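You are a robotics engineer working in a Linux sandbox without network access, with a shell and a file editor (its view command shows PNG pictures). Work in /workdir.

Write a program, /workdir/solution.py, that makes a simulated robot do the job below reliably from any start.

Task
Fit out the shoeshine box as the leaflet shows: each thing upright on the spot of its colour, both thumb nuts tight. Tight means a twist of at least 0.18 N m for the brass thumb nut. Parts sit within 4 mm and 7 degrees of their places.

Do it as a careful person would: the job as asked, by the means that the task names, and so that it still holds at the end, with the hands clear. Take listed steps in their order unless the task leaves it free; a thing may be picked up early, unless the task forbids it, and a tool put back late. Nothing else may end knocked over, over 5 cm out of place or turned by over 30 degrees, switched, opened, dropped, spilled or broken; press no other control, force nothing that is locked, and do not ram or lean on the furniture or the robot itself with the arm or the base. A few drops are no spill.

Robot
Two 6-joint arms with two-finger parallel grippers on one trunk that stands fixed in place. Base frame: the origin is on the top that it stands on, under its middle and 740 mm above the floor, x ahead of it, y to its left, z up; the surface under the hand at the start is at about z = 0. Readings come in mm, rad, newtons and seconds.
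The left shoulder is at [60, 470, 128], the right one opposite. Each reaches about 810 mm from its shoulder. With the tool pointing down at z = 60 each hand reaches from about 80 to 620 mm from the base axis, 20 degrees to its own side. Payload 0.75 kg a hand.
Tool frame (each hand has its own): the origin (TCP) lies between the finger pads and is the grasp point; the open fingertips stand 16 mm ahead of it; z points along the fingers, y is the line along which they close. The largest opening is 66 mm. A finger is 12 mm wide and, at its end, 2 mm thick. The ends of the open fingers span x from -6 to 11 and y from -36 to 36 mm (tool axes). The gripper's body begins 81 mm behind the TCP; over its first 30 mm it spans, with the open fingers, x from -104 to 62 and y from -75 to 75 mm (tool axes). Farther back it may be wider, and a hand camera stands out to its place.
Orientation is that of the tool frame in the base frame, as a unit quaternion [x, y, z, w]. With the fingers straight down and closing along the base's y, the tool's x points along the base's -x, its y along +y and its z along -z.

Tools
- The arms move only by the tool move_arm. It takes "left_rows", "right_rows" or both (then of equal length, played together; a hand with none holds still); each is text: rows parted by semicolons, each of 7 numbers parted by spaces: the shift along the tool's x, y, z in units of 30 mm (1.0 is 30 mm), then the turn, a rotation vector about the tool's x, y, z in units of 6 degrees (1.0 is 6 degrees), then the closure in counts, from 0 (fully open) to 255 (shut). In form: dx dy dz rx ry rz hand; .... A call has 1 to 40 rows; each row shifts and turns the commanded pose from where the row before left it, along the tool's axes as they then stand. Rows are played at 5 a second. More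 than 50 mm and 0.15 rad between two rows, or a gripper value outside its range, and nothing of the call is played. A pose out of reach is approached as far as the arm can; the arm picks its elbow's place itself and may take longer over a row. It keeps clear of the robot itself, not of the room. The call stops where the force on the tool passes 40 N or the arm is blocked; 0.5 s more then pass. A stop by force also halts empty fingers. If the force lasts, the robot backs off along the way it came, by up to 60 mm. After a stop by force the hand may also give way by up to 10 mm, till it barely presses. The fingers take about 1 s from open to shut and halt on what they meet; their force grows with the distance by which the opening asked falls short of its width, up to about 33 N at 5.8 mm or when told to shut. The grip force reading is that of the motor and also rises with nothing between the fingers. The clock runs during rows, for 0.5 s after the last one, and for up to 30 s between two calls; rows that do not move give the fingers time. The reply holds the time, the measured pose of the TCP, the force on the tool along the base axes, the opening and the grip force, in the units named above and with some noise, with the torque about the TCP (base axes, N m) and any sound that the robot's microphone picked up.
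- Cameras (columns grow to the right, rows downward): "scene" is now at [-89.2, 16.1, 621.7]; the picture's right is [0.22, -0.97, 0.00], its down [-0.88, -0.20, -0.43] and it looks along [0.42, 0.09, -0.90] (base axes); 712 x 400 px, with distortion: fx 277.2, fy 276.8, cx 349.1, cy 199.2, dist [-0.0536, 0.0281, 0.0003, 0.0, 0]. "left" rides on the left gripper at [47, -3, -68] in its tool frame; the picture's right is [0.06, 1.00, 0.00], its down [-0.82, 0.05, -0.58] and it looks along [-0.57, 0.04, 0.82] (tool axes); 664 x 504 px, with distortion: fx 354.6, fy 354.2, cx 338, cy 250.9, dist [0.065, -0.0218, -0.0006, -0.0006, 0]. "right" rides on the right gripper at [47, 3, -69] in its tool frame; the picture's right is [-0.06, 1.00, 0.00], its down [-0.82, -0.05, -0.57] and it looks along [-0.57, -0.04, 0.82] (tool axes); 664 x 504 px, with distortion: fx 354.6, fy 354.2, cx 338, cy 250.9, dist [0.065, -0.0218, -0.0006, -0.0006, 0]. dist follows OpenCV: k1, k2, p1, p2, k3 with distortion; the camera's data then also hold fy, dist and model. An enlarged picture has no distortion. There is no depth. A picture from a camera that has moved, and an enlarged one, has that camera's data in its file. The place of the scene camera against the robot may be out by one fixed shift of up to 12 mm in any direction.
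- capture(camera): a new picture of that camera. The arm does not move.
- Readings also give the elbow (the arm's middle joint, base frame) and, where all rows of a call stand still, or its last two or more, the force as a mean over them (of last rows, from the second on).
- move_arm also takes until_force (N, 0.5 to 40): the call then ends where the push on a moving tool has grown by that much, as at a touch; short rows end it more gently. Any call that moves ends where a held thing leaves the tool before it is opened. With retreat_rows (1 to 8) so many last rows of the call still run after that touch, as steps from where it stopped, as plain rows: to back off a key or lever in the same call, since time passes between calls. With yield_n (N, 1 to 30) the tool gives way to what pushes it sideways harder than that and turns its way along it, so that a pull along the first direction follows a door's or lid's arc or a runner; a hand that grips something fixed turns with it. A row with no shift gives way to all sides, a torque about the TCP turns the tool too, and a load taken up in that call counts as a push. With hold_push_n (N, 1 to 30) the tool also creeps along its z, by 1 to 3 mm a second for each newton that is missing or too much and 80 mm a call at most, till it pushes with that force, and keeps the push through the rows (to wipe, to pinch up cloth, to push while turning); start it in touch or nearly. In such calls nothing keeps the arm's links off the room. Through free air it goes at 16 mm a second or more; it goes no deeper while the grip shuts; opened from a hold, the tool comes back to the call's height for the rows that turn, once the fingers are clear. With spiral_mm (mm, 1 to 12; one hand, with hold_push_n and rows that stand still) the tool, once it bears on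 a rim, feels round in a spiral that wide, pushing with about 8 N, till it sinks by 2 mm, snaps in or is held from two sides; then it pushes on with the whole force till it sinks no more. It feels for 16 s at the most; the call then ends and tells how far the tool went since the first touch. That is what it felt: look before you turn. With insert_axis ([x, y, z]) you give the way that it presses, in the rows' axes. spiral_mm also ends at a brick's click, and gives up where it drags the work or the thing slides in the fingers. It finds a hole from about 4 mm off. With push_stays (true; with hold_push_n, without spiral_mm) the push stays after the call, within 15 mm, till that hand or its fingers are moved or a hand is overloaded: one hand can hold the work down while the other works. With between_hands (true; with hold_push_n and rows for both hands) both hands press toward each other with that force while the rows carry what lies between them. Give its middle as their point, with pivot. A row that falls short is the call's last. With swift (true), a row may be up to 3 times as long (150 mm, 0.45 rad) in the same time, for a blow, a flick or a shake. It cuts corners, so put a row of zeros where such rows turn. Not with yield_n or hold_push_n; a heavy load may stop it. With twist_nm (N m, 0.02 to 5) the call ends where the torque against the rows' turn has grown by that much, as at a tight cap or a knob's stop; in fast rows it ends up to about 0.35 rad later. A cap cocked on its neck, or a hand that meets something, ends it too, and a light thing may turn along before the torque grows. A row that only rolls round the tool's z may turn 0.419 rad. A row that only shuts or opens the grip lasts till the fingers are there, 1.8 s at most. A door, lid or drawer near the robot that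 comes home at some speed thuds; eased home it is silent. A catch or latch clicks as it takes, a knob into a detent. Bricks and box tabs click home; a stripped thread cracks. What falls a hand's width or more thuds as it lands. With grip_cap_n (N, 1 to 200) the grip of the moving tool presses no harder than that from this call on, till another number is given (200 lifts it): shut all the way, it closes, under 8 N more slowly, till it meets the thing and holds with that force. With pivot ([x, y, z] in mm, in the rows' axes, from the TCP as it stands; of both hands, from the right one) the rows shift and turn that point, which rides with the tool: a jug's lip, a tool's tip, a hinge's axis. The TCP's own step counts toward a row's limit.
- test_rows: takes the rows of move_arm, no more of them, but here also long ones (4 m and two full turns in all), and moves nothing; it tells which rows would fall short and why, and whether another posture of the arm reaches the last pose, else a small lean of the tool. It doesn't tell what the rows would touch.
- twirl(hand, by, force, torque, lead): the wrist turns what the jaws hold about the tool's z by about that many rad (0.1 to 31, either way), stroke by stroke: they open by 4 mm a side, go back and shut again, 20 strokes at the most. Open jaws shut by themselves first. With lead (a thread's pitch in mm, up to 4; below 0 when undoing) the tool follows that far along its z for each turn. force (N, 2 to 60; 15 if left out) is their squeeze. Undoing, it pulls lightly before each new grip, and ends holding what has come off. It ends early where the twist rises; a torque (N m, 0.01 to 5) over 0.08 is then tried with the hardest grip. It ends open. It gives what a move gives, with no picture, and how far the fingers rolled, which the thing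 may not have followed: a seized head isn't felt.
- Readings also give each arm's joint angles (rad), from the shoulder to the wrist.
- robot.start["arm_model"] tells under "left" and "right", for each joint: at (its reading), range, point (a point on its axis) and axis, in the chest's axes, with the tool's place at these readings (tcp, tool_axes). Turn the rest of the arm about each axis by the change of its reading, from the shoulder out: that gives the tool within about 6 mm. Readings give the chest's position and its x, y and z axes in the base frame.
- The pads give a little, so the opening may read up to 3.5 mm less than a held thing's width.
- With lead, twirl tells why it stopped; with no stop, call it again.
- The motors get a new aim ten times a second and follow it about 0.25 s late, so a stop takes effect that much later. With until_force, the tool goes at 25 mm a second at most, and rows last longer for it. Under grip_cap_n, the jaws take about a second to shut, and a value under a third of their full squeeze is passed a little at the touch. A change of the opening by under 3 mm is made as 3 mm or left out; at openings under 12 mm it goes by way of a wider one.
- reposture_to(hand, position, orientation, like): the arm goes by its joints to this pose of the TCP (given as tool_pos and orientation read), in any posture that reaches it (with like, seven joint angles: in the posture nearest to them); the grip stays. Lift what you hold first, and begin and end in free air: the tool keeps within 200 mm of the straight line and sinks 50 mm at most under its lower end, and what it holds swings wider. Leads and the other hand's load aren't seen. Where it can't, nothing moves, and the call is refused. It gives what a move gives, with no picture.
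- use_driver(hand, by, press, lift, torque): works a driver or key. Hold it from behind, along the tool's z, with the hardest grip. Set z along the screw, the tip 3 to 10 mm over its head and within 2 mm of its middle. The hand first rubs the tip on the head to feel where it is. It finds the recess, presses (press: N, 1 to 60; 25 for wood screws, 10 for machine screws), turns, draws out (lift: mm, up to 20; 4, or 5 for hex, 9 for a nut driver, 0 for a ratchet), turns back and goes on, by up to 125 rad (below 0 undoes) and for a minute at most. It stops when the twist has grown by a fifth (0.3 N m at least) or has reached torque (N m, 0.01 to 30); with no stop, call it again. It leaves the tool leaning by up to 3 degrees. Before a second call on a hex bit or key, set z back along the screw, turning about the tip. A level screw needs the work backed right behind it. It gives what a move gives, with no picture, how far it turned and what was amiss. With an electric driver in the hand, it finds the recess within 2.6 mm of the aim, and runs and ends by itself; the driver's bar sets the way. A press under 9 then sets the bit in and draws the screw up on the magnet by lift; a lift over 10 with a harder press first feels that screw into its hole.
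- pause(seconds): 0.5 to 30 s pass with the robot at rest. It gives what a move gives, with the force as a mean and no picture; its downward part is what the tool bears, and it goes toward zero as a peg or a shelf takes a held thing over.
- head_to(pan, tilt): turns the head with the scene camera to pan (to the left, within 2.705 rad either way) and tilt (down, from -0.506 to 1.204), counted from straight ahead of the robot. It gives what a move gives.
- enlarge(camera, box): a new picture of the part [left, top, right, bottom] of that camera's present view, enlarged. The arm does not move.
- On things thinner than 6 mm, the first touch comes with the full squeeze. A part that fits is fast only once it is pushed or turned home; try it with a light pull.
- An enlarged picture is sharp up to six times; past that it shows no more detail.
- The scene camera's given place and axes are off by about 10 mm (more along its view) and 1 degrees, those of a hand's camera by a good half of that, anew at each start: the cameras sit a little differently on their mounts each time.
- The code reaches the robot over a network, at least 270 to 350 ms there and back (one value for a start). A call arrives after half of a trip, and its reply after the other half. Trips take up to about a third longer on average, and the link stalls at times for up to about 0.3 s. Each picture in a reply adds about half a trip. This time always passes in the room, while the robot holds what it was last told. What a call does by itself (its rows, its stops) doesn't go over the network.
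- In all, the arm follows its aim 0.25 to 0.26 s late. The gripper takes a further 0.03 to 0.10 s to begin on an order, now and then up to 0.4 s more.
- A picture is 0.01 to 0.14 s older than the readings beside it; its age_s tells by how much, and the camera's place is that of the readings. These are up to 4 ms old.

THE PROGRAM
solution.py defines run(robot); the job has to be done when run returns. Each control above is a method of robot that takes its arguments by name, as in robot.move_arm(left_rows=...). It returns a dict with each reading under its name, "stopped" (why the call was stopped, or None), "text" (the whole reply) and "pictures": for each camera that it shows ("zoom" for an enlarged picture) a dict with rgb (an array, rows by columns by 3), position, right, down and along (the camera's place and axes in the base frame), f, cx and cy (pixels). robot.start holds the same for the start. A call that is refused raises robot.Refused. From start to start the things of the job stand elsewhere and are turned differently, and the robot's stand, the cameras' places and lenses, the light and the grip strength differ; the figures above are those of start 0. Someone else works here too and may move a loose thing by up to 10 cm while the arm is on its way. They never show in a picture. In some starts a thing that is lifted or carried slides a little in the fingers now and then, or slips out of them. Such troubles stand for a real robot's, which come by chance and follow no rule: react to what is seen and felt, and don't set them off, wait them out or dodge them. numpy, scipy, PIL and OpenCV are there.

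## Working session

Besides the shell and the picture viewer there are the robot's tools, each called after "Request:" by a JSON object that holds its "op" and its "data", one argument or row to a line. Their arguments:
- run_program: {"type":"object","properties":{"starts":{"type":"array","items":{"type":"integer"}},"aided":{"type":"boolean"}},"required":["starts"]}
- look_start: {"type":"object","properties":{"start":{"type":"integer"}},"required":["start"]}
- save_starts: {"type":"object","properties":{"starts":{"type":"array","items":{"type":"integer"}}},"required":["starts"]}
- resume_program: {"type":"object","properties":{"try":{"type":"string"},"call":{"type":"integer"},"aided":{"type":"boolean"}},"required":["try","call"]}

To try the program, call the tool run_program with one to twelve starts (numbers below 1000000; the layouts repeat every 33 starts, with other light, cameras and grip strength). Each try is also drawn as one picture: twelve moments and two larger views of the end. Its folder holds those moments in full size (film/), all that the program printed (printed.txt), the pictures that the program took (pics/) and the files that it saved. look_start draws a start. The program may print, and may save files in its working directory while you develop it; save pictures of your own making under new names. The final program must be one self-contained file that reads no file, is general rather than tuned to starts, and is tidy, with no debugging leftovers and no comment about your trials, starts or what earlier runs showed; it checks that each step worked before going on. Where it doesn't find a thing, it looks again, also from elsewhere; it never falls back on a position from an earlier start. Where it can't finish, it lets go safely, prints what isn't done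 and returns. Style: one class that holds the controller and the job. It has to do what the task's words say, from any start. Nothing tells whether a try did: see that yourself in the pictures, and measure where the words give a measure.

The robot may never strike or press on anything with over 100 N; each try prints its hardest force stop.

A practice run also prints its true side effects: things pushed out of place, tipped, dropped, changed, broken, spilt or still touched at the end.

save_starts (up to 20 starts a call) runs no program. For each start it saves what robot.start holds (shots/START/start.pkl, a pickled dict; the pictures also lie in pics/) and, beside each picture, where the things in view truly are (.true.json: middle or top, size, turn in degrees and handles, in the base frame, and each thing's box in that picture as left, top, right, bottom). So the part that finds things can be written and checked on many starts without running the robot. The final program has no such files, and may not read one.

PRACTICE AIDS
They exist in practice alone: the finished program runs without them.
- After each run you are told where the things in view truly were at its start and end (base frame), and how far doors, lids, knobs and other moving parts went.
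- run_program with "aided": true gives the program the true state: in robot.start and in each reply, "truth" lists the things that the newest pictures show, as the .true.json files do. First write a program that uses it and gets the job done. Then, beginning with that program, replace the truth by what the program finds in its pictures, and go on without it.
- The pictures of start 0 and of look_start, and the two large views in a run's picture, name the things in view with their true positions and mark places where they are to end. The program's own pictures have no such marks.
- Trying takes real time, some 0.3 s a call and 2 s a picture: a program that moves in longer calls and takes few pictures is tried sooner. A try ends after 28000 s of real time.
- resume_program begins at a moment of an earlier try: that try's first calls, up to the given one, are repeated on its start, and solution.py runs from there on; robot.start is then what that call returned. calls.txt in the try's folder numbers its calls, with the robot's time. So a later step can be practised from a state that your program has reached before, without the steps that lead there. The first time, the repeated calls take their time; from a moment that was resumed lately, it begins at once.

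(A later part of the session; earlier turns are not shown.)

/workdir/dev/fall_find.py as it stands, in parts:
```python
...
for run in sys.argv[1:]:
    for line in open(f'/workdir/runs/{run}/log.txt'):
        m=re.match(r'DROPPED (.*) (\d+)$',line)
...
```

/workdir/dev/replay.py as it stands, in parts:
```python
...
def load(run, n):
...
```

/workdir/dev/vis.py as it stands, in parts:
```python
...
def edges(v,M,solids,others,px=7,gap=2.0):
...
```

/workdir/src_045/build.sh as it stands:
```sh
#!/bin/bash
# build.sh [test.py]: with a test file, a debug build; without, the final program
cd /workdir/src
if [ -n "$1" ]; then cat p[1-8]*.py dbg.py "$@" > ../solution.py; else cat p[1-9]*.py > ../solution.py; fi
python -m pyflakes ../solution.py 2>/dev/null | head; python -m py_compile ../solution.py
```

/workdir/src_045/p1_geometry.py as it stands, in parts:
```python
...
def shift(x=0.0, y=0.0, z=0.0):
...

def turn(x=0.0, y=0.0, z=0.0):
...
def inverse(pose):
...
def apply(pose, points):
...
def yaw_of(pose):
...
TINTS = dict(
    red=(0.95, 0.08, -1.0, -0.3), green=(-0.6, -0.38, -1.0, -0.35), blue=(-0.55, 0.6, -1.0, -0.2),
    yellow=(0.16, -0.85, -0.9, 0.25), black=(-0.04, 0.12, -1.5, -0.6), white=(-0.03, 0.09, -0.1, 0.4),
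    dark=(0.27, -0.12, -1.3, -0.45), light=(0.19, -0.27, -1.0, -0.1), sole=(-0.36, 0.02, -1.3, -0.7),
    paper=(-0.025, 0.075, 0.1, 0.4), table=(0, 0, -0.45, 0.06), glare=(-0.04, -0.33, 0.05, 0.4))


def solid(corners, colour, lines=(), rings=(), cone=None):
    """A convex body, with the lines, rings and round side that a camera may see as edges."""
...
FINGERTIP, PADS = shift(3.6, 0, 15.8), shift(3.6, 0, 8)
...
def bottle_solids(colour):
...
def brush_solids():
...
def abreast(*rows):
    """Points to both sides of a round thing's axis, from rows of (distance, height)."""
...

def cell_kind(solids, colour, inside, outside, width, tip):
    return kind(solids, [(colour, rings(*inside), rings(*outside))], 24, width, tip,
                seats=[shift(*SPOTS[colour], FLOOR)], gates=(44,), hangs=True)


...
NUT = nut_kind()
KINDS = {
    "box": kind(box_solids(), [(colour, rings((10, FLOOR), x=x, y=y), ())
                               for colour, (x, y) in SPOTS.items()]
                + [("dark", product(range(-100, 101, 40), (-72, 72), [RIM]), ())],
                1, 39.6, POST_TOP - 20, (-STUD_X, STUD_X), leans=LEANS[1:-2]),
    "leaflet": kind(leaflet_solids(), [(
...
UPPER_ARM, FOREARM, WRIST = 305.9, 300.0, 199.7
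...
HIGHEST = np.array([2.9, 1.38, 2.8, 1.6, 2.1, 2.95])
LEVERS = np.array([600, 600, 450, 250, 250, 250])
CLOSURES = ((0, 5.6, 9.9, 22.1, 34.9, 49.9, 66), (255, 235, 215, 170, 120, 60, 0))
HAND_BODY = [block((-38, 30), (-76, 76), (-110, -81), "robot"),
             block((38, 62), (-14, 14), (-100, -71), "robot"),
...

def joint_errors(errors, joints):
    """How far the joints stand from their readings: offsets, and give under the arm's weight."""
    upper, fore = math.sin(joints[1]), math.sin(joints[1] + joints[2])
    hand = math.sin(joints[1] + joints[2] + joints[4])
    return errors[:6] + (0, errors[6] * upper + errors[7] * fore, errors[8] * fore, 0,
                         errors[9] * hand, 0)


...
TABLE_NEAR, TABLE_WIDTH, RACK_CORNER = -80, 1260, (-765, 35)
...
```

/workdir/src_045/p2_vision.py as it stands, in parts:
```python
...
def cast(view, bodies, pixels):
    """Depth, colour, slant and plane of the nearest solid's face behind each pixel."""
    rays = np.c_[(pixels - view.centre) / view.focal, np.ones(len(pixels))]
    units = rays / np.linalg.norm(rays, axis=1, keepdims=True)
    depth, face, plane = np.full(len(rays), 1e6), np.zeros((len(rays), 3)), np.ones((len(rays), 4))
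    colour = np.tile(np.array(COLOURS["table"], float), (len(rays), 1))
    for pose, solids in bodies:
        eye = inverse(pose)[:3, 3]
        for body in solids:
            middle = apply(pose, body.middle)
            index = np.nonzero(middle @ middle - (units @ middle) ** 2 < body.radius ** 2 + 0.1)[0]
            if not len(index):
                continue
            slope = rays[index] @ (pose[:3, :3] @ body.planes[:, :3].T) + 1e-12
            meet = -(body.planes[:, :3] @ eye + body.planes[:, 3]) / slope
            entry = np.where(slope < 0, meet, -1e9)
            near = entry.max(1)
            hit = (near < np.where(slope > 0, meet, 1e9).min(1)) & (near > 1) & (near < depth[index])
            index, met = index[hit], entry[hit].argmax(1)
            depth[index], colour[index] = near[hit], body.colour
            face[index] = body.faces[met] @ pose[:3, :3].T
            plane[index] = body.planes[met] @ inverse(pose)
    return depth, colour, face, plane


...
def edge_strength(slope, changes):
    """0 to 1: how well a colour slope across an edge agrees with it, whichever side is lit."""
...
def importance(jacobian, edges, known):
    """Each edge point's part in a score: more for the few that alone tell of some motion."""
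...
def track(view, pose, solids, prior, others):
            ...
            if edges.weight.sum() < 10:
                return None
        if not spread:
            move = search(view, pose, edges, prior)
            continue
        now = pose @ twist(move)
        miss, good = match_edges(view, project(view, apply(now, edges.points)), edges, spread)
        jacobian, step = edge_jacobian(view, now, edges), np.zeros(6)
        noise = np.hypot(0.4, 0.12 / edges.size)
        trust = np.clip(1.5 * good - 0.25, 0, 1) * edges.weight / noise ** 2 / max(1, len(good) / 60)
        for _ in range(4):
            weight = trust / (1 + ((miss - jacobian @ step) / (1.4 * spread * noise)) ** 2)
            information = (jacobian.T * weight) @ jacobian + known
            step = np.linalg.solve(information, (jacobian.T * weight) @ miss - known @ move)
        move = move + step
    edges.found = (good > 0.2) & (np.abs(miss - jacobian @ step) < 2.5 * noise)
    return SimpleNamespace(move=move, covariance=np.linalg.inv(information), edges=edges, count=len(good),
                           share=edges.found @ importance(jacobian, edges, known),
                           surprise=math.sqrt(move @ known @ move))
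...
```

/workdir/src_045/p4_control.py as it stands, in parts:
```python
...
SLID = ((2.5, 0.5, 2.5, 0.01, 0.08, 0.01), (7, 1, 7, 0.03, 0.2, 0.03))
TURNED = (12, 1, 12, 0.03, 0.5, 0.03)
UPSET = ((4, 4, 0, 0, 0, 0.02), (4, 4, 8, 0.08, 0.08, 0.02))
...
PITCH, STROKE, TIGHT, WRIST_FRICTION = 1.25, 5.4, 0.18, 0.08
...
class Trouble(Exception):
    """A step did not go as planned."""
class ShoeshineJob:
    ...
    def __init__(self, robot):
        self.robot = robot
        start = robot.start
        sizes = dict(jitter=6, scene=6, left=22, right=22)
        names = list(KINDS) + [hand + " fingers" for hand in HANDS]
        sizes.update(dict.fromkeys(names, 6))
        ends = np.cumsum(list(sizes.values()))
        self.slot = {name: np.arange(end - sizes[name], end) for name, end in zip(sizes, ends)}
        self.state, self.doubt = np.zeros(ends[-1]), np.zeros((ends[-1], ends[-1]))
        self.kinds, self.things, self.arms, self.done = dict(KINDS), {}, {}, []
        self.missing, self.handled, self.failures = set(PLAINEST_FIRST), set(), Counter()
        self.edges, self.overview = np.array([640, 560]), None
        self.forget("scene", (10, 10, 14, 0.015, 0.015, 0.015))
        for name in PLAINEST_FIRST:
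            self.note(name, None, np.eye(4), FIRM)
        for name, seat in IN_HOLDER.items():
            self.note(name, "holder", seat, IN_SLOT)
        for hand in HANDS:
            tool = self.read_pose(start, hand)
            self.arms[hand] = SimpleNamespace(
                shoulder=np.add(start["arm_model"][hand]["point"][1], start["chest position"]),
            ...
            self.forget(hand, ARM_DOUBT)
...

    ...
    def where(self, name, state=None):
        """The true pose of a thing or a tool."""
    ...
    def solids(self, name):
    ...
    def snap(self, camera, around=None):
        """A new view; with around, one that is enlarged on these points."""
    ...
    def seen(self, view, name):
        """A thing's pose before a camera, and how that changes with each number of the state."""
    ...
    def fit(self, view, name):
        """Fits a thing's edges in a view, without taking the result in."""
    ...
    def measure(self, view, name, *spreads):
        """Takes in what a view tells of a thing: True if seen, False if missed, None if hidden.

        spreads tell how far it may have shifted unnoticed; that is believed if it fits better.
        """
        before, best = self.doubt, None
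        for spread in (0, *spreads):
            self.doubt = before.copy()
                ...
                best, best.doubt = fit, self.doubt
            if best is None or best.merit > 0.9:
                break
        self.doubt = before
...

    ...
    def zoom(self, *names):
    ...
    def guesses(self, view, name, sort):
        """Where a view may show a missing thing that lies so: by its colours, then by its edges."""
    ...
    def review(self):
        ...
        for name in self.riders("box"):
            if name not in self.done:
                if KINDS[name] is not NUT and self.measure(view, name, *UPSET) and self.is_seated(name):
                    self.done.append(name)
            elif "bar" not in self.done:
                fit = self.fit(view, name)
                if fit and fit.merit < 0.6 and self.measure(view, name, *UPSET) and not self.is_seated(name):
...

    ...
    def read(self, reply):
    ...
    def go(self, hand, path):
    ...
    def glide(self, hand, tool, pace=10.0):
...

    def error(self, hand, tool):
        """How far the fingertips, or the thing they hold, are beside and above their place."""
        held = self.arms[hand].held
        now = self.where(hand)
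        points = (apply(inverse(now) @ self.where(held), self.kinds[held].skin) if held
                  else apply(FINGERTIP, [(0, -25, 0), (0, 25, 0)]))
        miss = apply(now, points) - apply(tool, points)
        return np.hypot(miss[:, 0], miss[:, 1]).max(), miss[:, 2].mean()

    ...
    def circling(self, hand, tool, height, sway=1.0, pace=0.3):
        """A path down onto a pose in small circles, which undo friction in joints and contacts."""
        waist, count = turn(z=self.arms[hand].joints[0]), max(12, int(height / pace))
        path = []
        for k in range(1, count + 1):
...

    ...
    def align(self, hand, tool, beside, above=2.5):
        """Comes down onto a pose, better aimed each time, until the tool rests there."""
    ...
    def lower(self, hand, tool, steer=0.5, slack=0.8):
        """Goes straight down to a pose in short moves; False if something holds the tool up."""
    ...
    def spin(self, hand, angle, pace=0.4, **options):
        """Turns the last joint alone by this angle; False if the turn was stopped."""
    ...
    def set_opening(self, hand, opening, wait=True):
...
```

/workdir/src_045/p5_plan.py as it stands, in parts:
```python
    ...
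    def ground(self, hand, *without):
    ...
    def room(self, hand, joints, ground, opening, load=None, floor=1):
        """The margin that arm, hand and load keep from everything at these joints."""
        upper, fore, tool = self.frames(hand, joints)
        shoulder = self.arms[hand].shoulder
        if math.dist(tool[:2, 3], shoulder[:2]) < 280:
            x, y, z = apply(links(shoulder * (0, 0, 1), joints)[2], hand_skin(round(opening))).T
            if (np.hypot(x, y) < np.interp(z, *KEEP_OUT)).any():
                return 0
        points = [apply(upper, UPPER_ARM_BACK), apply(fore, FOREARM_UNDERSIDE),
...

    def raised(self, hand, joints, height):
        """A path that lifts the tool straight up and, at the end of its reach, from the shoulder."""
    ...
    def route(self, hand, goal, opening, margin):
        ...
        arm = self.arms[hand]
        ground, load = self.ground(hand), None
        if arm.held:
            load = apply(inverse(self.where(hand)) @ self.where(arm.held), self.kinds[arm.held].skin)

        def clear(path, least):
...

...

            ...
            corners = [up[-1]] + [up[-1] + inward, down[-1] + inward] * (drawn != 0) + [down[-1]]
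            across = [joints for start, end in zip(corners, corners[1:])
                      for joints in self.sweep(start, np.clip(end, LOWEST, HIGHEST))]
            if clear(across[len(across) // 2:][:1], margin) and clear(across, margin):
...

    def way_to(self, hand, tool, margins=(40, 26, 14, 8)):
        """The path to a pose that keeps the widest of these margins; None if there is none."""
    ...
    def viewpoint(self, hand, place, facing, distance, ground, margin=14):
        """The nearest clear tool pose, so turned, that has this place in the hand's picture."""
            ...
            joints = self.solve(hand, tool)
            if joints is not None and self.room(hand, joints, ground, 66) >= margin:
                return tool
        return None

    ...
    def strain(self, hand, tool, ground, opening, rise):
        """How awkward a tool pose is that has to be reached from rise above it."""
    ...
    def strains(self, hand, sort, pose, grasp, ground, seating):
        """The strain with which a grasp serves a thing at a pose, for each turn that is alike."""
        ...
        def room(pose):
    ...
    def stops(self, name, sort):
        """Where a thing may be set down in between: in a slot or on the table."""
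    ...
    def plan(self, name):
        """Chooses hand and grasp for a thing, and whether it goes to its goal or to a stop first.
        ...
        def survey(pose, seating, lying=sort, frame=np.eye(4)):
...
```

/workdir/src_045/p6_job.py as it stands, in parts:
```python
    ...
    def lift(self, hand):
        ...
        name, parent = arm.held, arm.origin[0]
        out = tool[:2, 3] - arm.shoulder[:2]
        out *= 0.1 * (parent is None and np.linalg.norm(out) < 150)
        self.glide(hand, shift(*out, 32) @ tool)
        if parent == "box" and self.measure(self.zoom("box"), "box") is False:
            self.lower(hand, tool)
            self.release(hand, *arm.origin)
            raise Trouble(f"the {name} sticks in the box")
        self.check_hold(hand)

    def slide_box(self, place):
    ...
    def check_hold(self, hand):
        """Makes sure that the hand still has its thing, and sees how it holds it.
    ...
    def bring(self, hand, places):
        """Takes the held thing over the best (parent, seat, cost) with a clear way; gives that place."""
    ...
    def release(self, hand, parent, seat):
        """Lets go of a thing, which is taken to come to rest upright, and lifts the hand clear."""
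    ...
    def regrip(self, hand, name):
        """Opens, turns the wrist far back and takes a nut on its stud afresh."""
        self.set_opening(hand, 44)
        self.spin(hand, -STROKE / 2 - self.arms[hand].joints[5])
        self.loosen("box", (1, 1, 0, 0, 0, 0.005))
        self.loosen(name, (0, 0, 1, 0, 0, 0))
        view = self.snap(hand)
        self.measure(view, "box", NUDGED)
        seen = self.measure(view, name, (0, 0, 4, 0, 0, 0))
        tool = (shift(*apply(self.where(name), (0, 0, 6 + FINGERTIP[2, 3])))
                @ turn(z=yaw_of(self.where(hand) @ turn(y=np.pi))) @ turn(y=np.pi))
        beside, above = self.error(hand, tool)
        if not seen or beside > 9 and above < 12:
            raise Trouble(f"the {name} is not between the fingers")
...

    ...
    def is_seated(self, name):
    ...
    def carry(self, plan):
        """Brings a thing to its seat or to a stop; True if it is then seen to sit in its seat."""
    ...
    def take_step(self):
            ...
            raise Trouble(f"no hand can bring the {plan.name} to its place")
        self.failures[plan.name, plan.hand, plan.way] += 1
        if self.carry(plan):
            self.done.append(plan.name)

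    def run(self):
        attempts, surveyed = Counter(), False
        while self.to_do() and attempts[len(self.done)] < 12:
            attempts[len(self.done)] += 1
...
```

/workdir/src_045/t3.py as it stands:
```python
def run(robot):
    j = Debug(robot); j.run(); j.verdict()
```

```bash
cd /workdir; nproc; cat dev/plan_all.py; python - <<'E'
import re
def sub(path, old, new):
    s=open(path).read(); assert s.count(old)==1, (path, old, s.count(old)); open(path,'w').write(s.replace(old,new))
# 5: keep the wrist off the waist's axis
sub('src/p5_plan.py', """        shoulder = self.arms[hand].shoulder
        if math.dist(tool[:2, 3], shoulder[:2]) < 280:
""", """        shoulder = self.arms[hand].shoulder
        if UPPER_ARM * math.sin(joints[1]) + FOREARM * math.sin(joints[1] + joints[2]) < OFF_AXIS:
            return 0
        if math.dist(tool[:2, 3], shoulder[:2]) < 280:
""")
sub('src/p1_geometry.py', """LEVERS = np.array([600, 600, 450, 250, 250, 250])
""", """LEVERS = np.array([600, 600, 450, 250, 250, 250])
OFF_AXIS = 50  # The wrist keeps so far off the first joint's axis, where the arm would swing round.
""")
# 1: a parked divider is not taken as done
sub('src/p4_control.py', """        self.edges, self.overview = np.array([640, 560]), None
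""", """        self.edges, self.overview, self.parked = np.array([640, 560]), None, None
""")
sub('src/p4_control.py', """            if name not in self.done:
                if KINDS[name] is not NUT and self.measure(view, name, *UPSET) and self.is_seated(name):
                    self.done.append(name)
""", """            if name not in self.done:
                if (KINDS[name] is not NUT and self.measure(view, name, *UPSET)
                        and self.is_seated(name) and name != self.parked):
                    self.done.append(name)
""")
sub('src/p6_job.py', """        self.failures[plan.name, plan.hand, plan.way] += 1
        if self.carry(plan):
            self.done.append(plan.name)
""", """        self.failures[plan.name, plan.hand, plan.way] += 1
        self.parked = None
        if self.carry(plan):
            self.done.append(plan.name)
        elif not plan.seats:
            self.parked = plan.name
""")
# 3: guided things
sub('src/p4_control.py', """        spreads tell how far it may have shifted unnoticed; that is believed if it fits better.
        \"\"\"
        before, best = self.doubt, None
""", """        spreads tell how far it may have shifted unnoticed; that is believed if it fits better,
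        and less readily of a part that the box's slots or studs guide.
        \"\"\"
        guided = self.things[name].parent == "box" and not KINDS[name].round
        before, best = self.doubt, None
""")
sub('src/p4_control.py', "            if best is None or best.merit > 0.9:\n", "            if best is None or best.merit > (0.78 if guided else 0.9):\n")
# 2: circling out of the box
sub('src/p4_control.py', """        \"\"\"A path down onto a pose in small circles, which undo friction in joints and contacts.\"\"\"
        waist, count = turn(z=self.arms[hand].joints[0]), max(12, int(height / pace))
""", """        \"\"\"A path onto a pose from a height, in small circles that undo friction in joints and contacts.\"\"\"
        waist, count = turn(z=self.arms[hand].joints[0]), max(12, int(abs(height) / pace))
""")
sub('src/p6_job.py', """        out = tool[:2, 3] - arm.shoulder[:2]
        out *= 0.1 * (parent is None and np.linalg.norm(out) < 150)
        self.glide(hand, shift(*out, 32) @ tool)
        if parent == "box" and self.measure(self.zoom("box"), "box") is False:
            self.lower(hand, tool)
            self.release(hand, *arm.origin)
            raise Trouble(f"the {name} sticks in the box")
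        self.check_hold(hand)
""", """        if parent == "box":
            self.go(hand, self.circling(hand, shift(z=32) @ tool, -32, 0.6, 0.9))
            if self.measure(self.zoom("box"), "box") is False:
                self.lower(hand, tool)
                self.release(hand, *arm.origin)
                raise Trouble(f"the {name} sticks in the box")
        else:
            out = tool[:2, 3] - arm.shoulder[:2]
            out *= 0.1 * (parent is None and np.linalg.norm(out) < 150)
            self.glide(hand, shift(*out, 32) @ tool)
        self.check_hold(hand)
""")
# 4: centre before the wrist turns back
sub('src/p6_job.py', """        \"\"\"Opens, turns the wrist far back and takes a nut on its stud afresh.\"\"\"
        self.set_opening(hand, 44)
        self.spin(hand, -STROKE / 2 - self.arms[hand].joints[5])
""", """        \"\"\"Opens, turns the wrist far back and takes a nut on its stud afresh.\"\"\"
        def centred():
            return (shift(*apply(self.where(name), (0, 0, 6 + FINGERTIP[2, 3])))
                    @ turn(z=yaw_of(self.where(hand) @ turn(y=np.pi))) @ turn(y=np.pi))

        self.set_opening(hand, 44)
        beside, above = self.error(hand, centred())
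        if beside > 4 and above < 12:
            self.align(hand, centred(), 2.5)
        self.spin(hand, -STROKE / 2 - self.arms[hand].joints[5])
""")
sub('src/p6_job.py', """        tool = (shift(*apply(self.where(name), (0, 0, 6 + FINGERTIP[2, 3])))
                @ turn(z=yaw_of(self.where(hand) @ turn(y=np.pi))) @ turn(y=np.pi))
        beside, above = self.error(hand, tool)
        if not seen""", """        tool = centred()
        beside, above = self.error(hand, tool)
        if not seen""")
E
src/build.sh t3.py
```

```text
2
import sys; sys.path.insert(0,'/workdir/dev')
from colstat import *
import time
D=pickle.load(open('/workdir/dev/set.pkl','rb'))
def job(s):
    d=D[s]; j,v=setup(d); j.missing=set(PLAINEST_FIRST)-set(d['T']); T=d['T']
    j.state[:]=0
    if (inverse(T['holder'])@T['long divider'])[1,3]<0: j.things['holder'].pose=T['holder']@turn(z=np.pi)
    for n,seat in IN_HOLDER.items(): j.note(n,'holder',seat,FIRM)
    j.state[j.slot['scene']]=d['cam']; j.find_edges(v); j.state[:]=0
    for h in HANDS:
        p=j.arms[h].shoulder+(250,-20*np.sign(j.arms[h].shoulder[1]),160); j.arms[h].joints=j.solve(h,shift(*p)@j.facing(h,p))
    return j
if __name__=='__main__':
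  for s in map(int,sys.argv[1:]):
    j=job(s); out=[]; t=time.time()
    for step in STEPS:
        txt=''
        for k in range(3):
            p=min((j.plan(n) for n in STEPS if KINDS[n] is KINDS[step] and n not in j.done),key=lambda p:p.cost); n=p.name
            if p.cost==np.inf: txt+='FAIL'; j.note(n,*j.home(n),FIRM); break
            txt+='%s%d'%(p.hand[0].upper(),round(np.degrees(np.pi-tilt_of(p.grasp))))+('' if KINDS[n].round else '@%d'%p.grasp[0,3])+(('(%.1f)'%p.cost if p.cost>2 else '') if p.seats else '>')
            j.note(n,*min(p.places,key=lambda q:q[2])[:2],FIRM)
            if p.seats: break
        j.done.append(n); out.append(txt)
    print(s,j.edges,' '.join(out),'%.0fs'%(time.time()-t),flush=True)
```

```bash
cd /workdir; python - <<'E'
def sub(path, old, new):
    s=open(path).read(); assert s.count(old)==1, (path, old, s.count(old)); open(path,'w').write(s.replace(old,new))
sub('src/p5_plan.py', """        if UPPER_ARM * math.sin(joints[1]) + FOREARM * math.sin(joints[1] + joints[2]) < OFF_AXIS:
            return 0
""", "")
sub('src/p1_geometry.py', """OFF_AXIS = 50  # The wrist keeps so far off the first joint's axis, where the arm would swing round.
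""", "")
sub('src/p1_geometry.py', """def joint_errors(errors, joints):
""", """def off_axis(joints):
    \"\"\"How far out the wrist is from the first joint's axis, near which the arm would swing round.\"\"\"
    return UPPER_ARM * math.sin(joints[1]) + FOREARM * math.sin(joints[1] + joints[2])


def joint_errors(errors, joints):
""")
sub('src/p5_plan.py', """            across = [joints for start, end in zip(corners, corners[1:])
""", """            if drawn > 0 and min(map(off_axis, corners)) < 40:
                continue
            across = [joints for start, end in zip(corners, corners[1:])
""")
sub('src/p5_plan.py', """            if joints is not None and self.room(hand, joints, ground, 66) >= margin:
                return tool
""", """            if (joints is not None and off_axis(joints) > 55
                    and self.room(hand, joints, ground, 66) >= margin):
                return tool
""")
E
src/build.sh t3.py
cat > tmp/j5.py <<'E'
import sys; sys.path.insert(0,'/workdir/dev')
from replay import *
import glob
for run, n, name in (('045_start114',146,'short divider 2'),('044_start100',181,'short divider 2'),('044_start109',182,'short divider 2')):
    j,v = load(run,n); j.failures = getattr(j,'failures',Counter())
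    p = j.plan(name); hand=p.hand; arm=j.arms[hand]
    facing = j.where(name)@p.grasp; facing[:3,3]=0
    place = apply(j.where(name),(0,0,22))
    for fi, turned in enumerate([facing]+[j.facing(hand, place, yaw, lean) for yaw, lean in ((0, 0.1), (0, 0.35), (0.9, 0.3), (-0.9, 0.3), (0, -0.25), (0, 0.6))]):
        tool = j.viewpoint(hand, place, turned, 190, j.ground(hand))
        path = tool is not None and j.way_to(hand, tool)
        print(run, 'facing', fi, place, None if not path else (len(path), round(min(map(off_axis,path))), np.linalg.norm(tool[:3,3]-place).round()))
E
python tmp/j5.py
```

```text
045_start114 facing 0 [198.34 261.29  34.04] None
045_start114 facing 1 [198.34 261.29  34.04] None
045_start114 facing 2 [198.34 261.29  34.04] None
045_start114 facing 3 [198.34 261.29  34.04] (35, 201, np.float64(108.0))
045_start114 facing 4 [198.34 261.29  34.04] (29, 195, np.float64(108.0))
045_start114 facing 5 [198.34 261.29  34.04] (15, 288, np.float64(108.0))
045_start114 facing 6 [198.34 261.29  34.04] None
044_start100 facing 0 [190.27 280.    34.02] None
044_start100 facing 1 [190.27 280.    34.02] None
044_start100 facing 2 [190.27 280.    34.02] None
044_start100 facing 3 [190.27 280.    34.02] (51, 182, np.float64(108.0))
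044_start100 facing 4 [190.27 280.    34.02] (21, 177, np.float64(108.0))
044_start100 facing 5 [190.27 280.    34.02] (21, 244, np.float64(108.0))
044_start100 facing 6 [190.27 280.    34.02] None
044_start109 facing 0 [141.28 260.7   33.99] None
044_start109 facing 1 [141.28 260.7   33.99] None
044_start109 facing 2 [141.28 260.7   33.99] None
044_start109 facing 3 [141.28 260.7   33.99] (55, 182, np.float64(109.0))
044_start109 facing 4 [141.28 260.7   33.99] (23, 175, np.float64(109.0))
044_start109 facing 5 [141.28 260.7   33.99] (25, 247, np.float64(109.0))
044_start109 facing 6 [141.28 260.7   33.99] None
```

```bash
cd /workdir; rm -rf runs/04[0-3]_*/s*.pkl runs/03*/s*.pkl; awk 'length>100 {print FILENAME":"FNR": "length}' src/p[1-9]*.py | wc -l; awk 'length>100 {print FILENAME":"FNR": "$0}' src/p[1-9]*.py; df -h /workdir | tail -1
```

```text
40
src/p1_geometry.py:85:     yellow=(0.16, -0.85, -0.9, 0.25), black=(-0.04, 0.12, -1.5, -0.6), white=(-0.03, 0.09, -0.1, 0.4),
src/p1_geometry.py:86:     dark=(0.27, -0.12, -1.3, -0.45), light=(0.19, -0.27, -1.0, -0.1), sole=(-0.36, 0.02, -1.3, -0.7),
src/p1_geometry.py:138:         faces=body.faces @ pose[:3, :3].T, middle=apply(pose, body.middle), frame=pose @ body.frame))
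src/p1_geometry.py:297:     marks = [(colour, *(apply(rest, abreast(*rows)) for rows in pair)) for colour, pair in marks.items()]
src/p1_geometry.py:311:     sort = cell_kind(bottle_solids(colour), colour, [(6, 95), (15, 74)], [(21, 95), (28, 74)], 40, 54)
src/p1_geometry.py:314:                     anything=(product([12], (8, 25, 42, 60)), [(0, -22), *product([33], (10, 35, 60))]),
src/p1_geometry.py:326:     sort = cell_kind(brush_solids(), "yellow", [(4, 75), (3, 52), (12, 30)], [(18, 75), (25, 30)], 18, 52)
src/p1_geometry.py:441:     """How far out the wrist is from the first joint's axis, near which the arm would swing round."""
src/p2_vision.py:57:             hit = (near < np.where(slope > 0, meet, 1e9).min(1)) & (near > 1) & (near < depth[index])
src/p2_vision.py:141:     good = edge_strength(slope[:, 1:-1], edges.changes[:, :, None]) * (here >= before) * (here > after)
src/p2_vision.py:178:     some = np.searchsorted(importance(jacobian, edges, known).cumsum(), (np.arange(150) + 0.5) / 150)
src/p2_vision.py:215:         trust = np.clip(1.5 * good - 0.25, 0, 1) * edges.weight / noise ** 2 / max(1, len(good) / 60)
src/p2_vision.py:222:     return SimpleNamespace(move=move, covariance=np.linalg.inv(information), edges=edges, count=len(good),
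src/p4_control.py:122:         bodies = [(self.where(name, state), self.solids(name)) for name, thing in self.things.items()
src/p4_control.py:255:         taken |= ((grid < (TABLE_NEAR, self.edges[1] - TABLE_WIDTH)) | (grid > self.edges + 60)).any(2)
src/p4_control.py:262:             trust = (behind > seen[..., 2] - 5) * (seen[..., 2] > 20) * np.where(behind > 9e5, 1, 0.5)
src/p4_control.py:307:                 guesses.append(SimpleNamespace(merit=fit.merit + score, sort=sort, pose=pose, view=close))
src/p4_control.py:319:             guesses += [guess for sort in KINDS[name].falls for guess in self.guesses(view, name, sort)]
src/p4_control.py:345:         """Checks from the head which things in the box sit in their seats, while they can be got at."""
src/p4_control.py:355:                 if fit and fit.merit < 0.6 and self.measure(view, name, *UPSET) and not self.is_seated(name):
src/p4_control.py:383:                 hand=hand, position=arm.aim[:3, 3].tolist(), like=self.reply[hand + "_joint angles"],
src/p4_control.py:463:         """A path onto a pose from a height, in small circles that undo friction in joints and contacts."""
src/p4_control.py:476:         """Circles down onto a pose in short spells, until the tool is there or bears on something."""
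src/p5_plan.py:21:         """A path that lifts the tool straight up and, at the end of its reach, from the shoulder."""
src/p5_plan.py:41:             load = apply(inverse(self.where(hand)) @ self.where(arm.held), self.kinds[arm.held].skin)
src/p5_plan.py:49:             paths = [self.raised(hand, joints, height) for height in (0, 30, 60, 100, 140, 190, 250)]
src/p5_plan.py:130:         return [self.strain(hand, pose @ spin @ grasp, ground, opening, rise) for spin in sort.turns]
src/p5_plan.py:146:         """The thing's seat. Of two, the right one is filled first, by way of the left if need be."""
src/p5_plan.py:174:         poses = [shift(x, y) @ box @ turn(z=yaw / 10) for x, y, yaw in product(shifts, shifts, range(-3, 4))
src/p5_plan.py:176:         return next(pose for pose in sorted(poses, key=self.stud_slack, reverse=True) if room(pose) >= least)
src/p5_plan.py:214:             return np.array([self.strains(hand, lying, pose, frame @ sort.grasps[k], ground, seating)
src/p5_plan.py:218:         puts = np.min([survey(self.where(parent) @ seat, parent == "box", then, inverse(into)).min(1)
src/p6_job.py:4:         """Looks at a thing from close by, if need be from a second side; gives what measure gives."""
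src/p6_job.py:5:         place, parent = apply(self.where(name), (0, 0, self.kinds[name].top / 2)), self.things[name].parent
src/p6_job.py:60:         """Lifts the gripped thing, away from the arm's base if that is near, and nothing with it."""
src/p6_job.py:91:         """From now on, counts a fallen thing in the hand as one that is to stand a quarter turn on."""
src/p6_job.py:138:                 if self.measure(view, name, SLID[1], TURNED) and self.measure(self.snap(hand), name):
src/p6_job.py:164:         """Takes the held thing over the best (parent, seat, cost) with a clear way; gives that place."""
src/p6_job.py:389:                 places = [arm.origin] if attempt == 1 else self.stops(name, self.kinds[name]) + [arm.origin]
src/p6_job.py:396:             paths = (self.way_to(hand, shift(*place) @ self.facing(hand, place)) for place in places)
/dev/vda        252G   22G   61G  27% /
```

```bash
cd /workdir; cp -r src src_047pre; python - <<'E'
def sub(path, old, new):
    path='src/'+path
    s=open(path).read(); assert s.count(old)==1, (path, old, s.count(old)); open(path,'w').write(s.replace(old,new))
g='p1_geometry.py'
sub(g, """    red=(0.95, 0.08, -1.0, -0.3), green=(-0.6, -0.38, -1.0, -0.35), blue=(-0.55, 0.6, -1.0, -0.2),
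    yellow=(0.16, -0.85, -0.9, 0.25), black=(-0.04, 0.12, -1.5, -0.6), white=(-0.03, 0.09, -0.1, 0.4),
    dark=(0.27, -0.12, -1.3, -0.45), light=(0.19, -0.27, -1.0, -0.1), sole=(-0.36, 0.02, -1.3, -0.7),
    paper=(-0.025, 0.075, 0.1, 0.4), table=(0, 0, -0.45, 0.06), glare=(-0.04, -0.33, 0.05, 0.4))
""", """    red=(0.95, 0.08, -1.0, -0.3), green=(-0.6, -0.38, -1.0, -0.35),
    blue=(-0.55, 0.6, -1.0, -0.2), yellow=(0.16, -0.85, -0.9, 0.25),
    black=(-0.04, 0.12, -1.5, -0.6), white=(-0.03, 0.09, -0.1, 0.4),
    dark=(0.27, -0.12, -1.3, -0.45), light=(0.19, -0.27, -1.0, -0.1),
    sole=(-0.36, 0.02, -1.3, -0.7), paper=(-0.025, 0.075, 0.1, 0.4),
    table=(0, 0, -0.45, 0.06), glare=(-0.04, -0.33, 0.05, 0.4))
""")
sub(g, """        faces=body.faces @ pose[:3, :3].T, middle=apply(pose, body.middle), frame=pose @ body.frame))
""", """        faces=body.faces @ pose[:3, :3].T, middle=apply(pose, body.middle),
        frame=pose @ body.frame))
""")
sub(g, """    marks = [(colour, *(apply(rest, abreast(*rows)) for rows in pair)) for colour, pair in marks.items()]
""", """    marks = [(colour, *(apply(rest, abreast(*rows)) for rows in pair))
             for colour, pair in marks.items()]
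""")
sub(g, """    sort = cell_kind(bottle_solids(colour), colour, [(6, 95), (15, 74)], [(21, 95), (28, 74)], 40, 54)
""", """    sort = cell_kind(bottle_solids(colour), colour, [(6, 95), (15, 74)], [(21, 95), (28, 74)],
                     40, 54)
""")
sub(g, """                    anything=(product([12], (8, 25, 42, 60)), [(0, -22), *product([33], (10, 35, 60))]),
""", """                    anything=(product([12], (8, 25, 42, 60)),
                              [(0, -22), *product([33], (10, 35, 60))]),
""")
sub(g, """    sort = cell_kind(brush_solids(), "yellow", [(4, 75), (3, 52), (12, 30)], [(18, 75), (25, 30)], 18, 52)
""", """    sort = cell_kind(brush_solids(), "yellow", [(4, 75), (3, 52), (12, 30)], [(18, 75), (25, 30)],
                     18, 52)
""")
sub(g, "How far out the wrist is from the first joint's axis, near which the arm would swing round.", "How far out the wrist is from the first joint's axis, near which the arm swings round.")
sub(g, """def cell_kind(solids, colour, inside, outside, width, tip):
""", """def cell_kind(solids, colour, inside, outside, width, tip):
    \"\"\"A round thing that is to stand in one of the box's cells, on the spot of its colour.\"\"\"
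""")
v='p2_vision.py'
sub(v, """            near = entry.max(1)
            hit = (near < np.where(slope > 0, meet, 1e9).min(1)) & (near > 1) & (near < depth[index])
""", """            near, far = entry.max(1), np.where(slope > 0, meet, 1e9).min(1)
            hit = (near < far) & (near > 1) & (near < depth[index])
""")
sub(v, """    good = edge_strength(slope[:, 1:-1], edges.changes[:, :, None]) * (here >= before) * (here > after)
""", """    peak = (here >= before) & (here > after)
    good = edge_strength(slope[:, 1:-1], edges.changes[:, :, None]) * peak
""")
sub(v, """    some = np.searchsorted(importance(jacobian, edges, known).cumsum(), (np.arange(150) + 0.5) / 150)
    some, weight = np.unique(some, return_counts=True)
""", """    shares = importance(jacobian, edges, known).cumsum()
    some = np.searchsorted(shares, (np.arange(150) + 0.5) / 150)
    some, weight = np.unique(some, return_counts=True)
""")
sub(v, """        noise = np.hypot(0.4, 0.12 / edges.size)
        trust = np.clip(1.5 * good - 0.25, 0, 1) * edges.weight / noise ** 2 / max(1, len(good) / 60)
""", """        noise, crowding = np.hypot(0.4, 0.12 / edges.size), max(1, len(good) / 60)
        trust = np.clip(1.5 * good - 0.25, 0, 1) * edges.weight / noise ** 2 / crowding
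""")
sub(v, """    return SimpleNamespace(move=move, covariance=np.linalg.inv(information), edges=edges, count=len(good),
                           share=edges.found @ importance(jacobian, edges, known),
                           surprise=math.sqrt(move @ known @ move))
""", """    return SimpleNamespace(move=move, covariance=np.linalg.inv(information), edges=edges,
                           share=edges.found @ importance(jacobian, edges, known),
                           count=len(good), surprise=math.sqrt(move @ known @ move))
""")
c='p4_control.py'
sub(c, """        bodies = [(self.where(name, state), self.solids(name)) for name, thing in self.things.items()
""", """        bodies = [(self.where(name, state), self.solids(name))
                  for name, thing in self.things.items()
""")
sub(c, """        taken |= ((grid < (TABLE_NEAR, self.edges[1] - TABLE_WIDTH)) | (grid > self.edges + 60)).any(2)
""", """        near, far = (TABLE_NEAR, self.edges[1] - TABLE_WIDTH), self.edges + 60
        taken |= ((grid < near) | (grid > far)).any(2)
""")
sub(c, """            trust = (behind > seen[..., 2] - 5) * (seen[..., 2] > 20) * np.where(behind > 9e5, 1, 0.5)
""", """            in_view = (behind > seen[..., 2] - 5) & (seen[..., 2] > 20)
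            trust = in_view * np.where(behind > 9e5, 1, 0.5)
""")
sub(c, """                guesses.append(SimpleNamespace(merit=fit.merit + score, sort=sort, pose=pose, view=close))
""", """                guesses.append(SimpleNamespace(merit=fit.merit + score, sort=sort, pose=pose,
                                               view=close))
""")
sub(c, """            guesses += [guess for sort in KINDS[name].falls for guess in self.guesses(view, name, sort)]
""", """            for sort in KINDS[name].falls:
                guesses += self.guesses(view, name, sort)
""")
sub(c, "Checks from the head which things in the box sit in their seats, while they can be got at.", "Checks from the head which things sit in their seats, while they can be got at.")
sub(c, """                if fit and fit.merit < 0.6 and self.measure(view, name, *UPSET) and not self.is_seated(name):
""", """                if (fit and fit.merit < 0.6 and self.measure(view, name, *UPSET)
                        and not self.is_seated(name)):
""")
sub(c, """                hand=hand, position=arm.aim[:3, 3].tolist(), like=self.reply[hand + "_joint angles"],
                orientation=Rotation.from_matrix(arm.aim[:3, :3]).as_quat().tolist()))
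""", """                hand=hand, position=arm.aim[:3, 3].tolist(),
                orientation=Rotation.from_matrix(arm.aim[:3, :3]).as_quat().tolist(),
                like=self.reply[hand + "_joint angles"]))
""")
sub(c, "A path onto a pose from a height, in small circles that undo friction in joints and contacts.", "A path to a pose from a height above it, in small circles that undo friction.")
sub(c, "Circles down onto a pose in short spells, until the tool is there or bears on something.", "Circles down onto a pose in short spells, till the tool is there or held up.")
p='p5_plan.py'
sub(p, "A path that lifts the tool straight up and, at the end of its reach, from the shoulder.", "A path that lifts the tool straight up or, at full reach, from the shoulder.")
sub(p, """            load = apply(inverse(self.where(hand)) @ self.where(arm.held), self.kinds[arm.held].skin)
""", """            load = self.load(hand)
""")
sub(p, """        ground, load = self.ground(hand), None
        if arm.held:
            load = self.load(hand)
""", """        ground, load = self.ground(hand), self.load(hand) if arm.held else None
""")
sub(c, """    def error(self, hand, tool):
        \"\"\"How far the fingertips, or the thing they hold, are beside and above their place.\"\"\"
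        held = self.arms[hand].held
        now = self.where(hand)
        points = (apply(inverse(now) @ self.where(held), self.kinds[held].skin) if held
                  else apply(FINGERTIP, [(0, -25, 0), (0, 25, 0)]))
        miss = apply(now, points) - apply(tool, points)
""", """    def load(self, hand):
        \"\"\"Points on the underside and sides of the held thing, in the tool's frame.\"\"\"
        held = self.arms[hand].held
        return apply(inverse(self.where(hand)) @ self.where(held), self.kinds[held].skin)

    def error(self, hand, tool):
        \"\"\"How far the fingertips, or the thing they hold, are beside and above their place.\"\"\"
        tips = apply(FINGERTIP, [(0, -25, 0), (0, 25, 0)])
        points = self.load(hand) if self.arms[hand].held else tips
        miss = apply(self.where(hand), points) - apply(tool, points)
""")
sub(p, """            paths = [self.raised(hand, joints, height) for height in (0, 30, 60, 100, 140, 190, 250)]
""", """            paths = [self.raised(hand, joints, rise) for rise in (0, 30, 60, 100, 140, 190, 250)]
""")
sub(p, """        return [self.strain(hand, pose @ spin @ grasp, ground, opening, rise) for spin in sort.turns]
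""", """        return [self.strain(hand, pose @ spin @ grasp, ground, opening, rise)
                for spin in sort.turns]
""")
sub(p, "The thing's seat. Of two, the right one is filled first, by way of the left if need be.", "The thing's seat. Of two, a nut takes the left one first, a divider the right one.")
sub(p, """        poses = [shift(x, y) @ box @ turn(z=yaw / 10) for x, y, yaw in product(shifts, shifts, range(-3, 4))
                 if math.hypot(x, y) < 35]
        return next(pose for pose in sorted(poses, key=self.stud_slack, reverse=True) if room(pose) >= least)
""", """        poses = [shift(x, y) @ box @ turn(z=yaw / 10)
                 for x, y, yaw in product(shifts, shifts, range(-3, 4)) if math.hypot(x, y) < 35]
        poses.sort(key=self.stud_slack, reverse=True)
        return next(pose for pose in poses if room(pose) >= least)
""")
sub(p, """            return np.array([self.strains(hand, lying, pose, frame @ sort.grasps[k], ground, seating)
                             for hand, k in ways])
""", """            grasps = [(hand, frame @ sort.grasps[k]) for hand, k in ways]
            return np.array([self.strains(hand, lying, pose, grasp, ground, seating)
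                             for hand, grasp in grasps])
""")
sub(p, """        puts = np.min([survey(self.where(parent) @ seat, parent == "box", then, inverse(into)).min(1)
                       for parent, seat in goals], axis=0, initial=np.inf)
        puts = puts + extra + (levers / 80) ** 6
""", """        puts = [survey(self.where(parent) @ seat, parent == "box", then, inverse(into)).min(1)
                for parent, seat in goals]
        puts = np.min(puts, axis=0, initial=np.inf) + extra + (levers / 80) ** 6
""")
j='p6_job.py'
sub(j, """        \"\"\"Looks at a thing from close by, if need be from a second side; gives what measure gives.\"\"\"
        place, parent = apply(self.where(name), (0, 0, self.kinds[name].top / 2)), self.things[name].parent
        ground, looks = self.ground(hand), []
""", """        \"\"\"Measures a thing from close by, if need be from a second side.\"\"\"
        place = apply(self.where(name), (0, 0, self.kinds[name].top / 2))
        parent, ground, looks = self.things[name].parent, self.ground(hand), []
""")
sub(j, "Lifts the gripped thing, away from the arm's base if that is near, and nothing with it.", "Lifts the gripped thing and nothing with it; away from the arm's base if that is near.")
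sub(j, "Lifts the gripped thing and nothing with it; away from the arm's base if that is near.", "Lifts the gripped thing, and nothing with it; near the arm's base, away from that.")
sub(j, "From now on, counts a fallen thing in the hand as one that is to stand a quarter turn on.", "Counts a fallen thing in the hand as one that is to stand a quarter turn on.")
sub(j, """                if self.measure(view, name, SLID[1], TURNED) and self.measure(self.snap(hand), name):
""", """                if (self.measure(view, name, SLID[1], TURNED)
                        and self.measure(self.snap(hand), name)):
""")
sub(j, "Takes the held thing over the best (parent, seat, cost) with a clear way; gives that place.", "Takes the held thing over the best (parent, seat, cost) that it can, and tells which.")
sub(j, """                places = [arm.origin] if attempt == 1 else self.stops(name, self.kinds[name]) + [arm.origin]
                parent, seat = self.bring(hand, [(*place, 0) for place in places])
""", """                stops = [] if attempt == 1 else self.stops(name, self.kinds[name])
                parent, seat = self.bring(hand, [(*place, 0) for place in stops + [arm.origin]])
""")
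sub(j, """            paths = (self.way_to(hand, shift(*place) @ self.facing(hand, place)) for place in places)
""", """            paths = (self.way_to(hand, shift(*place) @ self.facing(hand, place))
                     for place in places)
""")
E
awk 'length>100 {print FILENAME":"FNR": "$0}' src/p[1-9]*.py; src/build.sh t3.py; grep -n "def \|^class " solution.py | wc -l; python dev/plan_all.py 1 10 15
```

```text
215
1 [640 592] L19@0 L10@-40>R10@31 L10@-40 R13>L0 R26(2.1) R0 R0>L10(2.7) R19(2.3) R0(3.8) R19@59 L0 R0 L26@-6(2.7) 13s
10 [748 600] L19@0 L19@-23>R10@-31 L10@-31 R0 R10 R19 R0 R19 R10 R0@11 R0>L0 R0 L29@-15(2.0) 13s
15 [640 596] L10@1 L10@-40 L10@-31 R10 R19 R19 R10>L0 R13>L0 R10>L10 L10@13 R0>L0 L19(111.9) L10@-15 17s
```

```bash
cd /workdir; for f in runs/0[2-4]*_*/log.txt; do awk -v f=$f '/PLAN/{p=$5" "$6} /held thing left|has slipped out/{ if (p!=last) print f, p; last=p}' $f; done | sed 's/runs\///; s/\/log.txt//' | column -c 200; echo; ls -d runs/0[2-4]*_* | wc -l; grep -l VERDICT runs/0[2-4]*_*/log.txt | wc -l
```

```text
100
75bash: column: command not found
```

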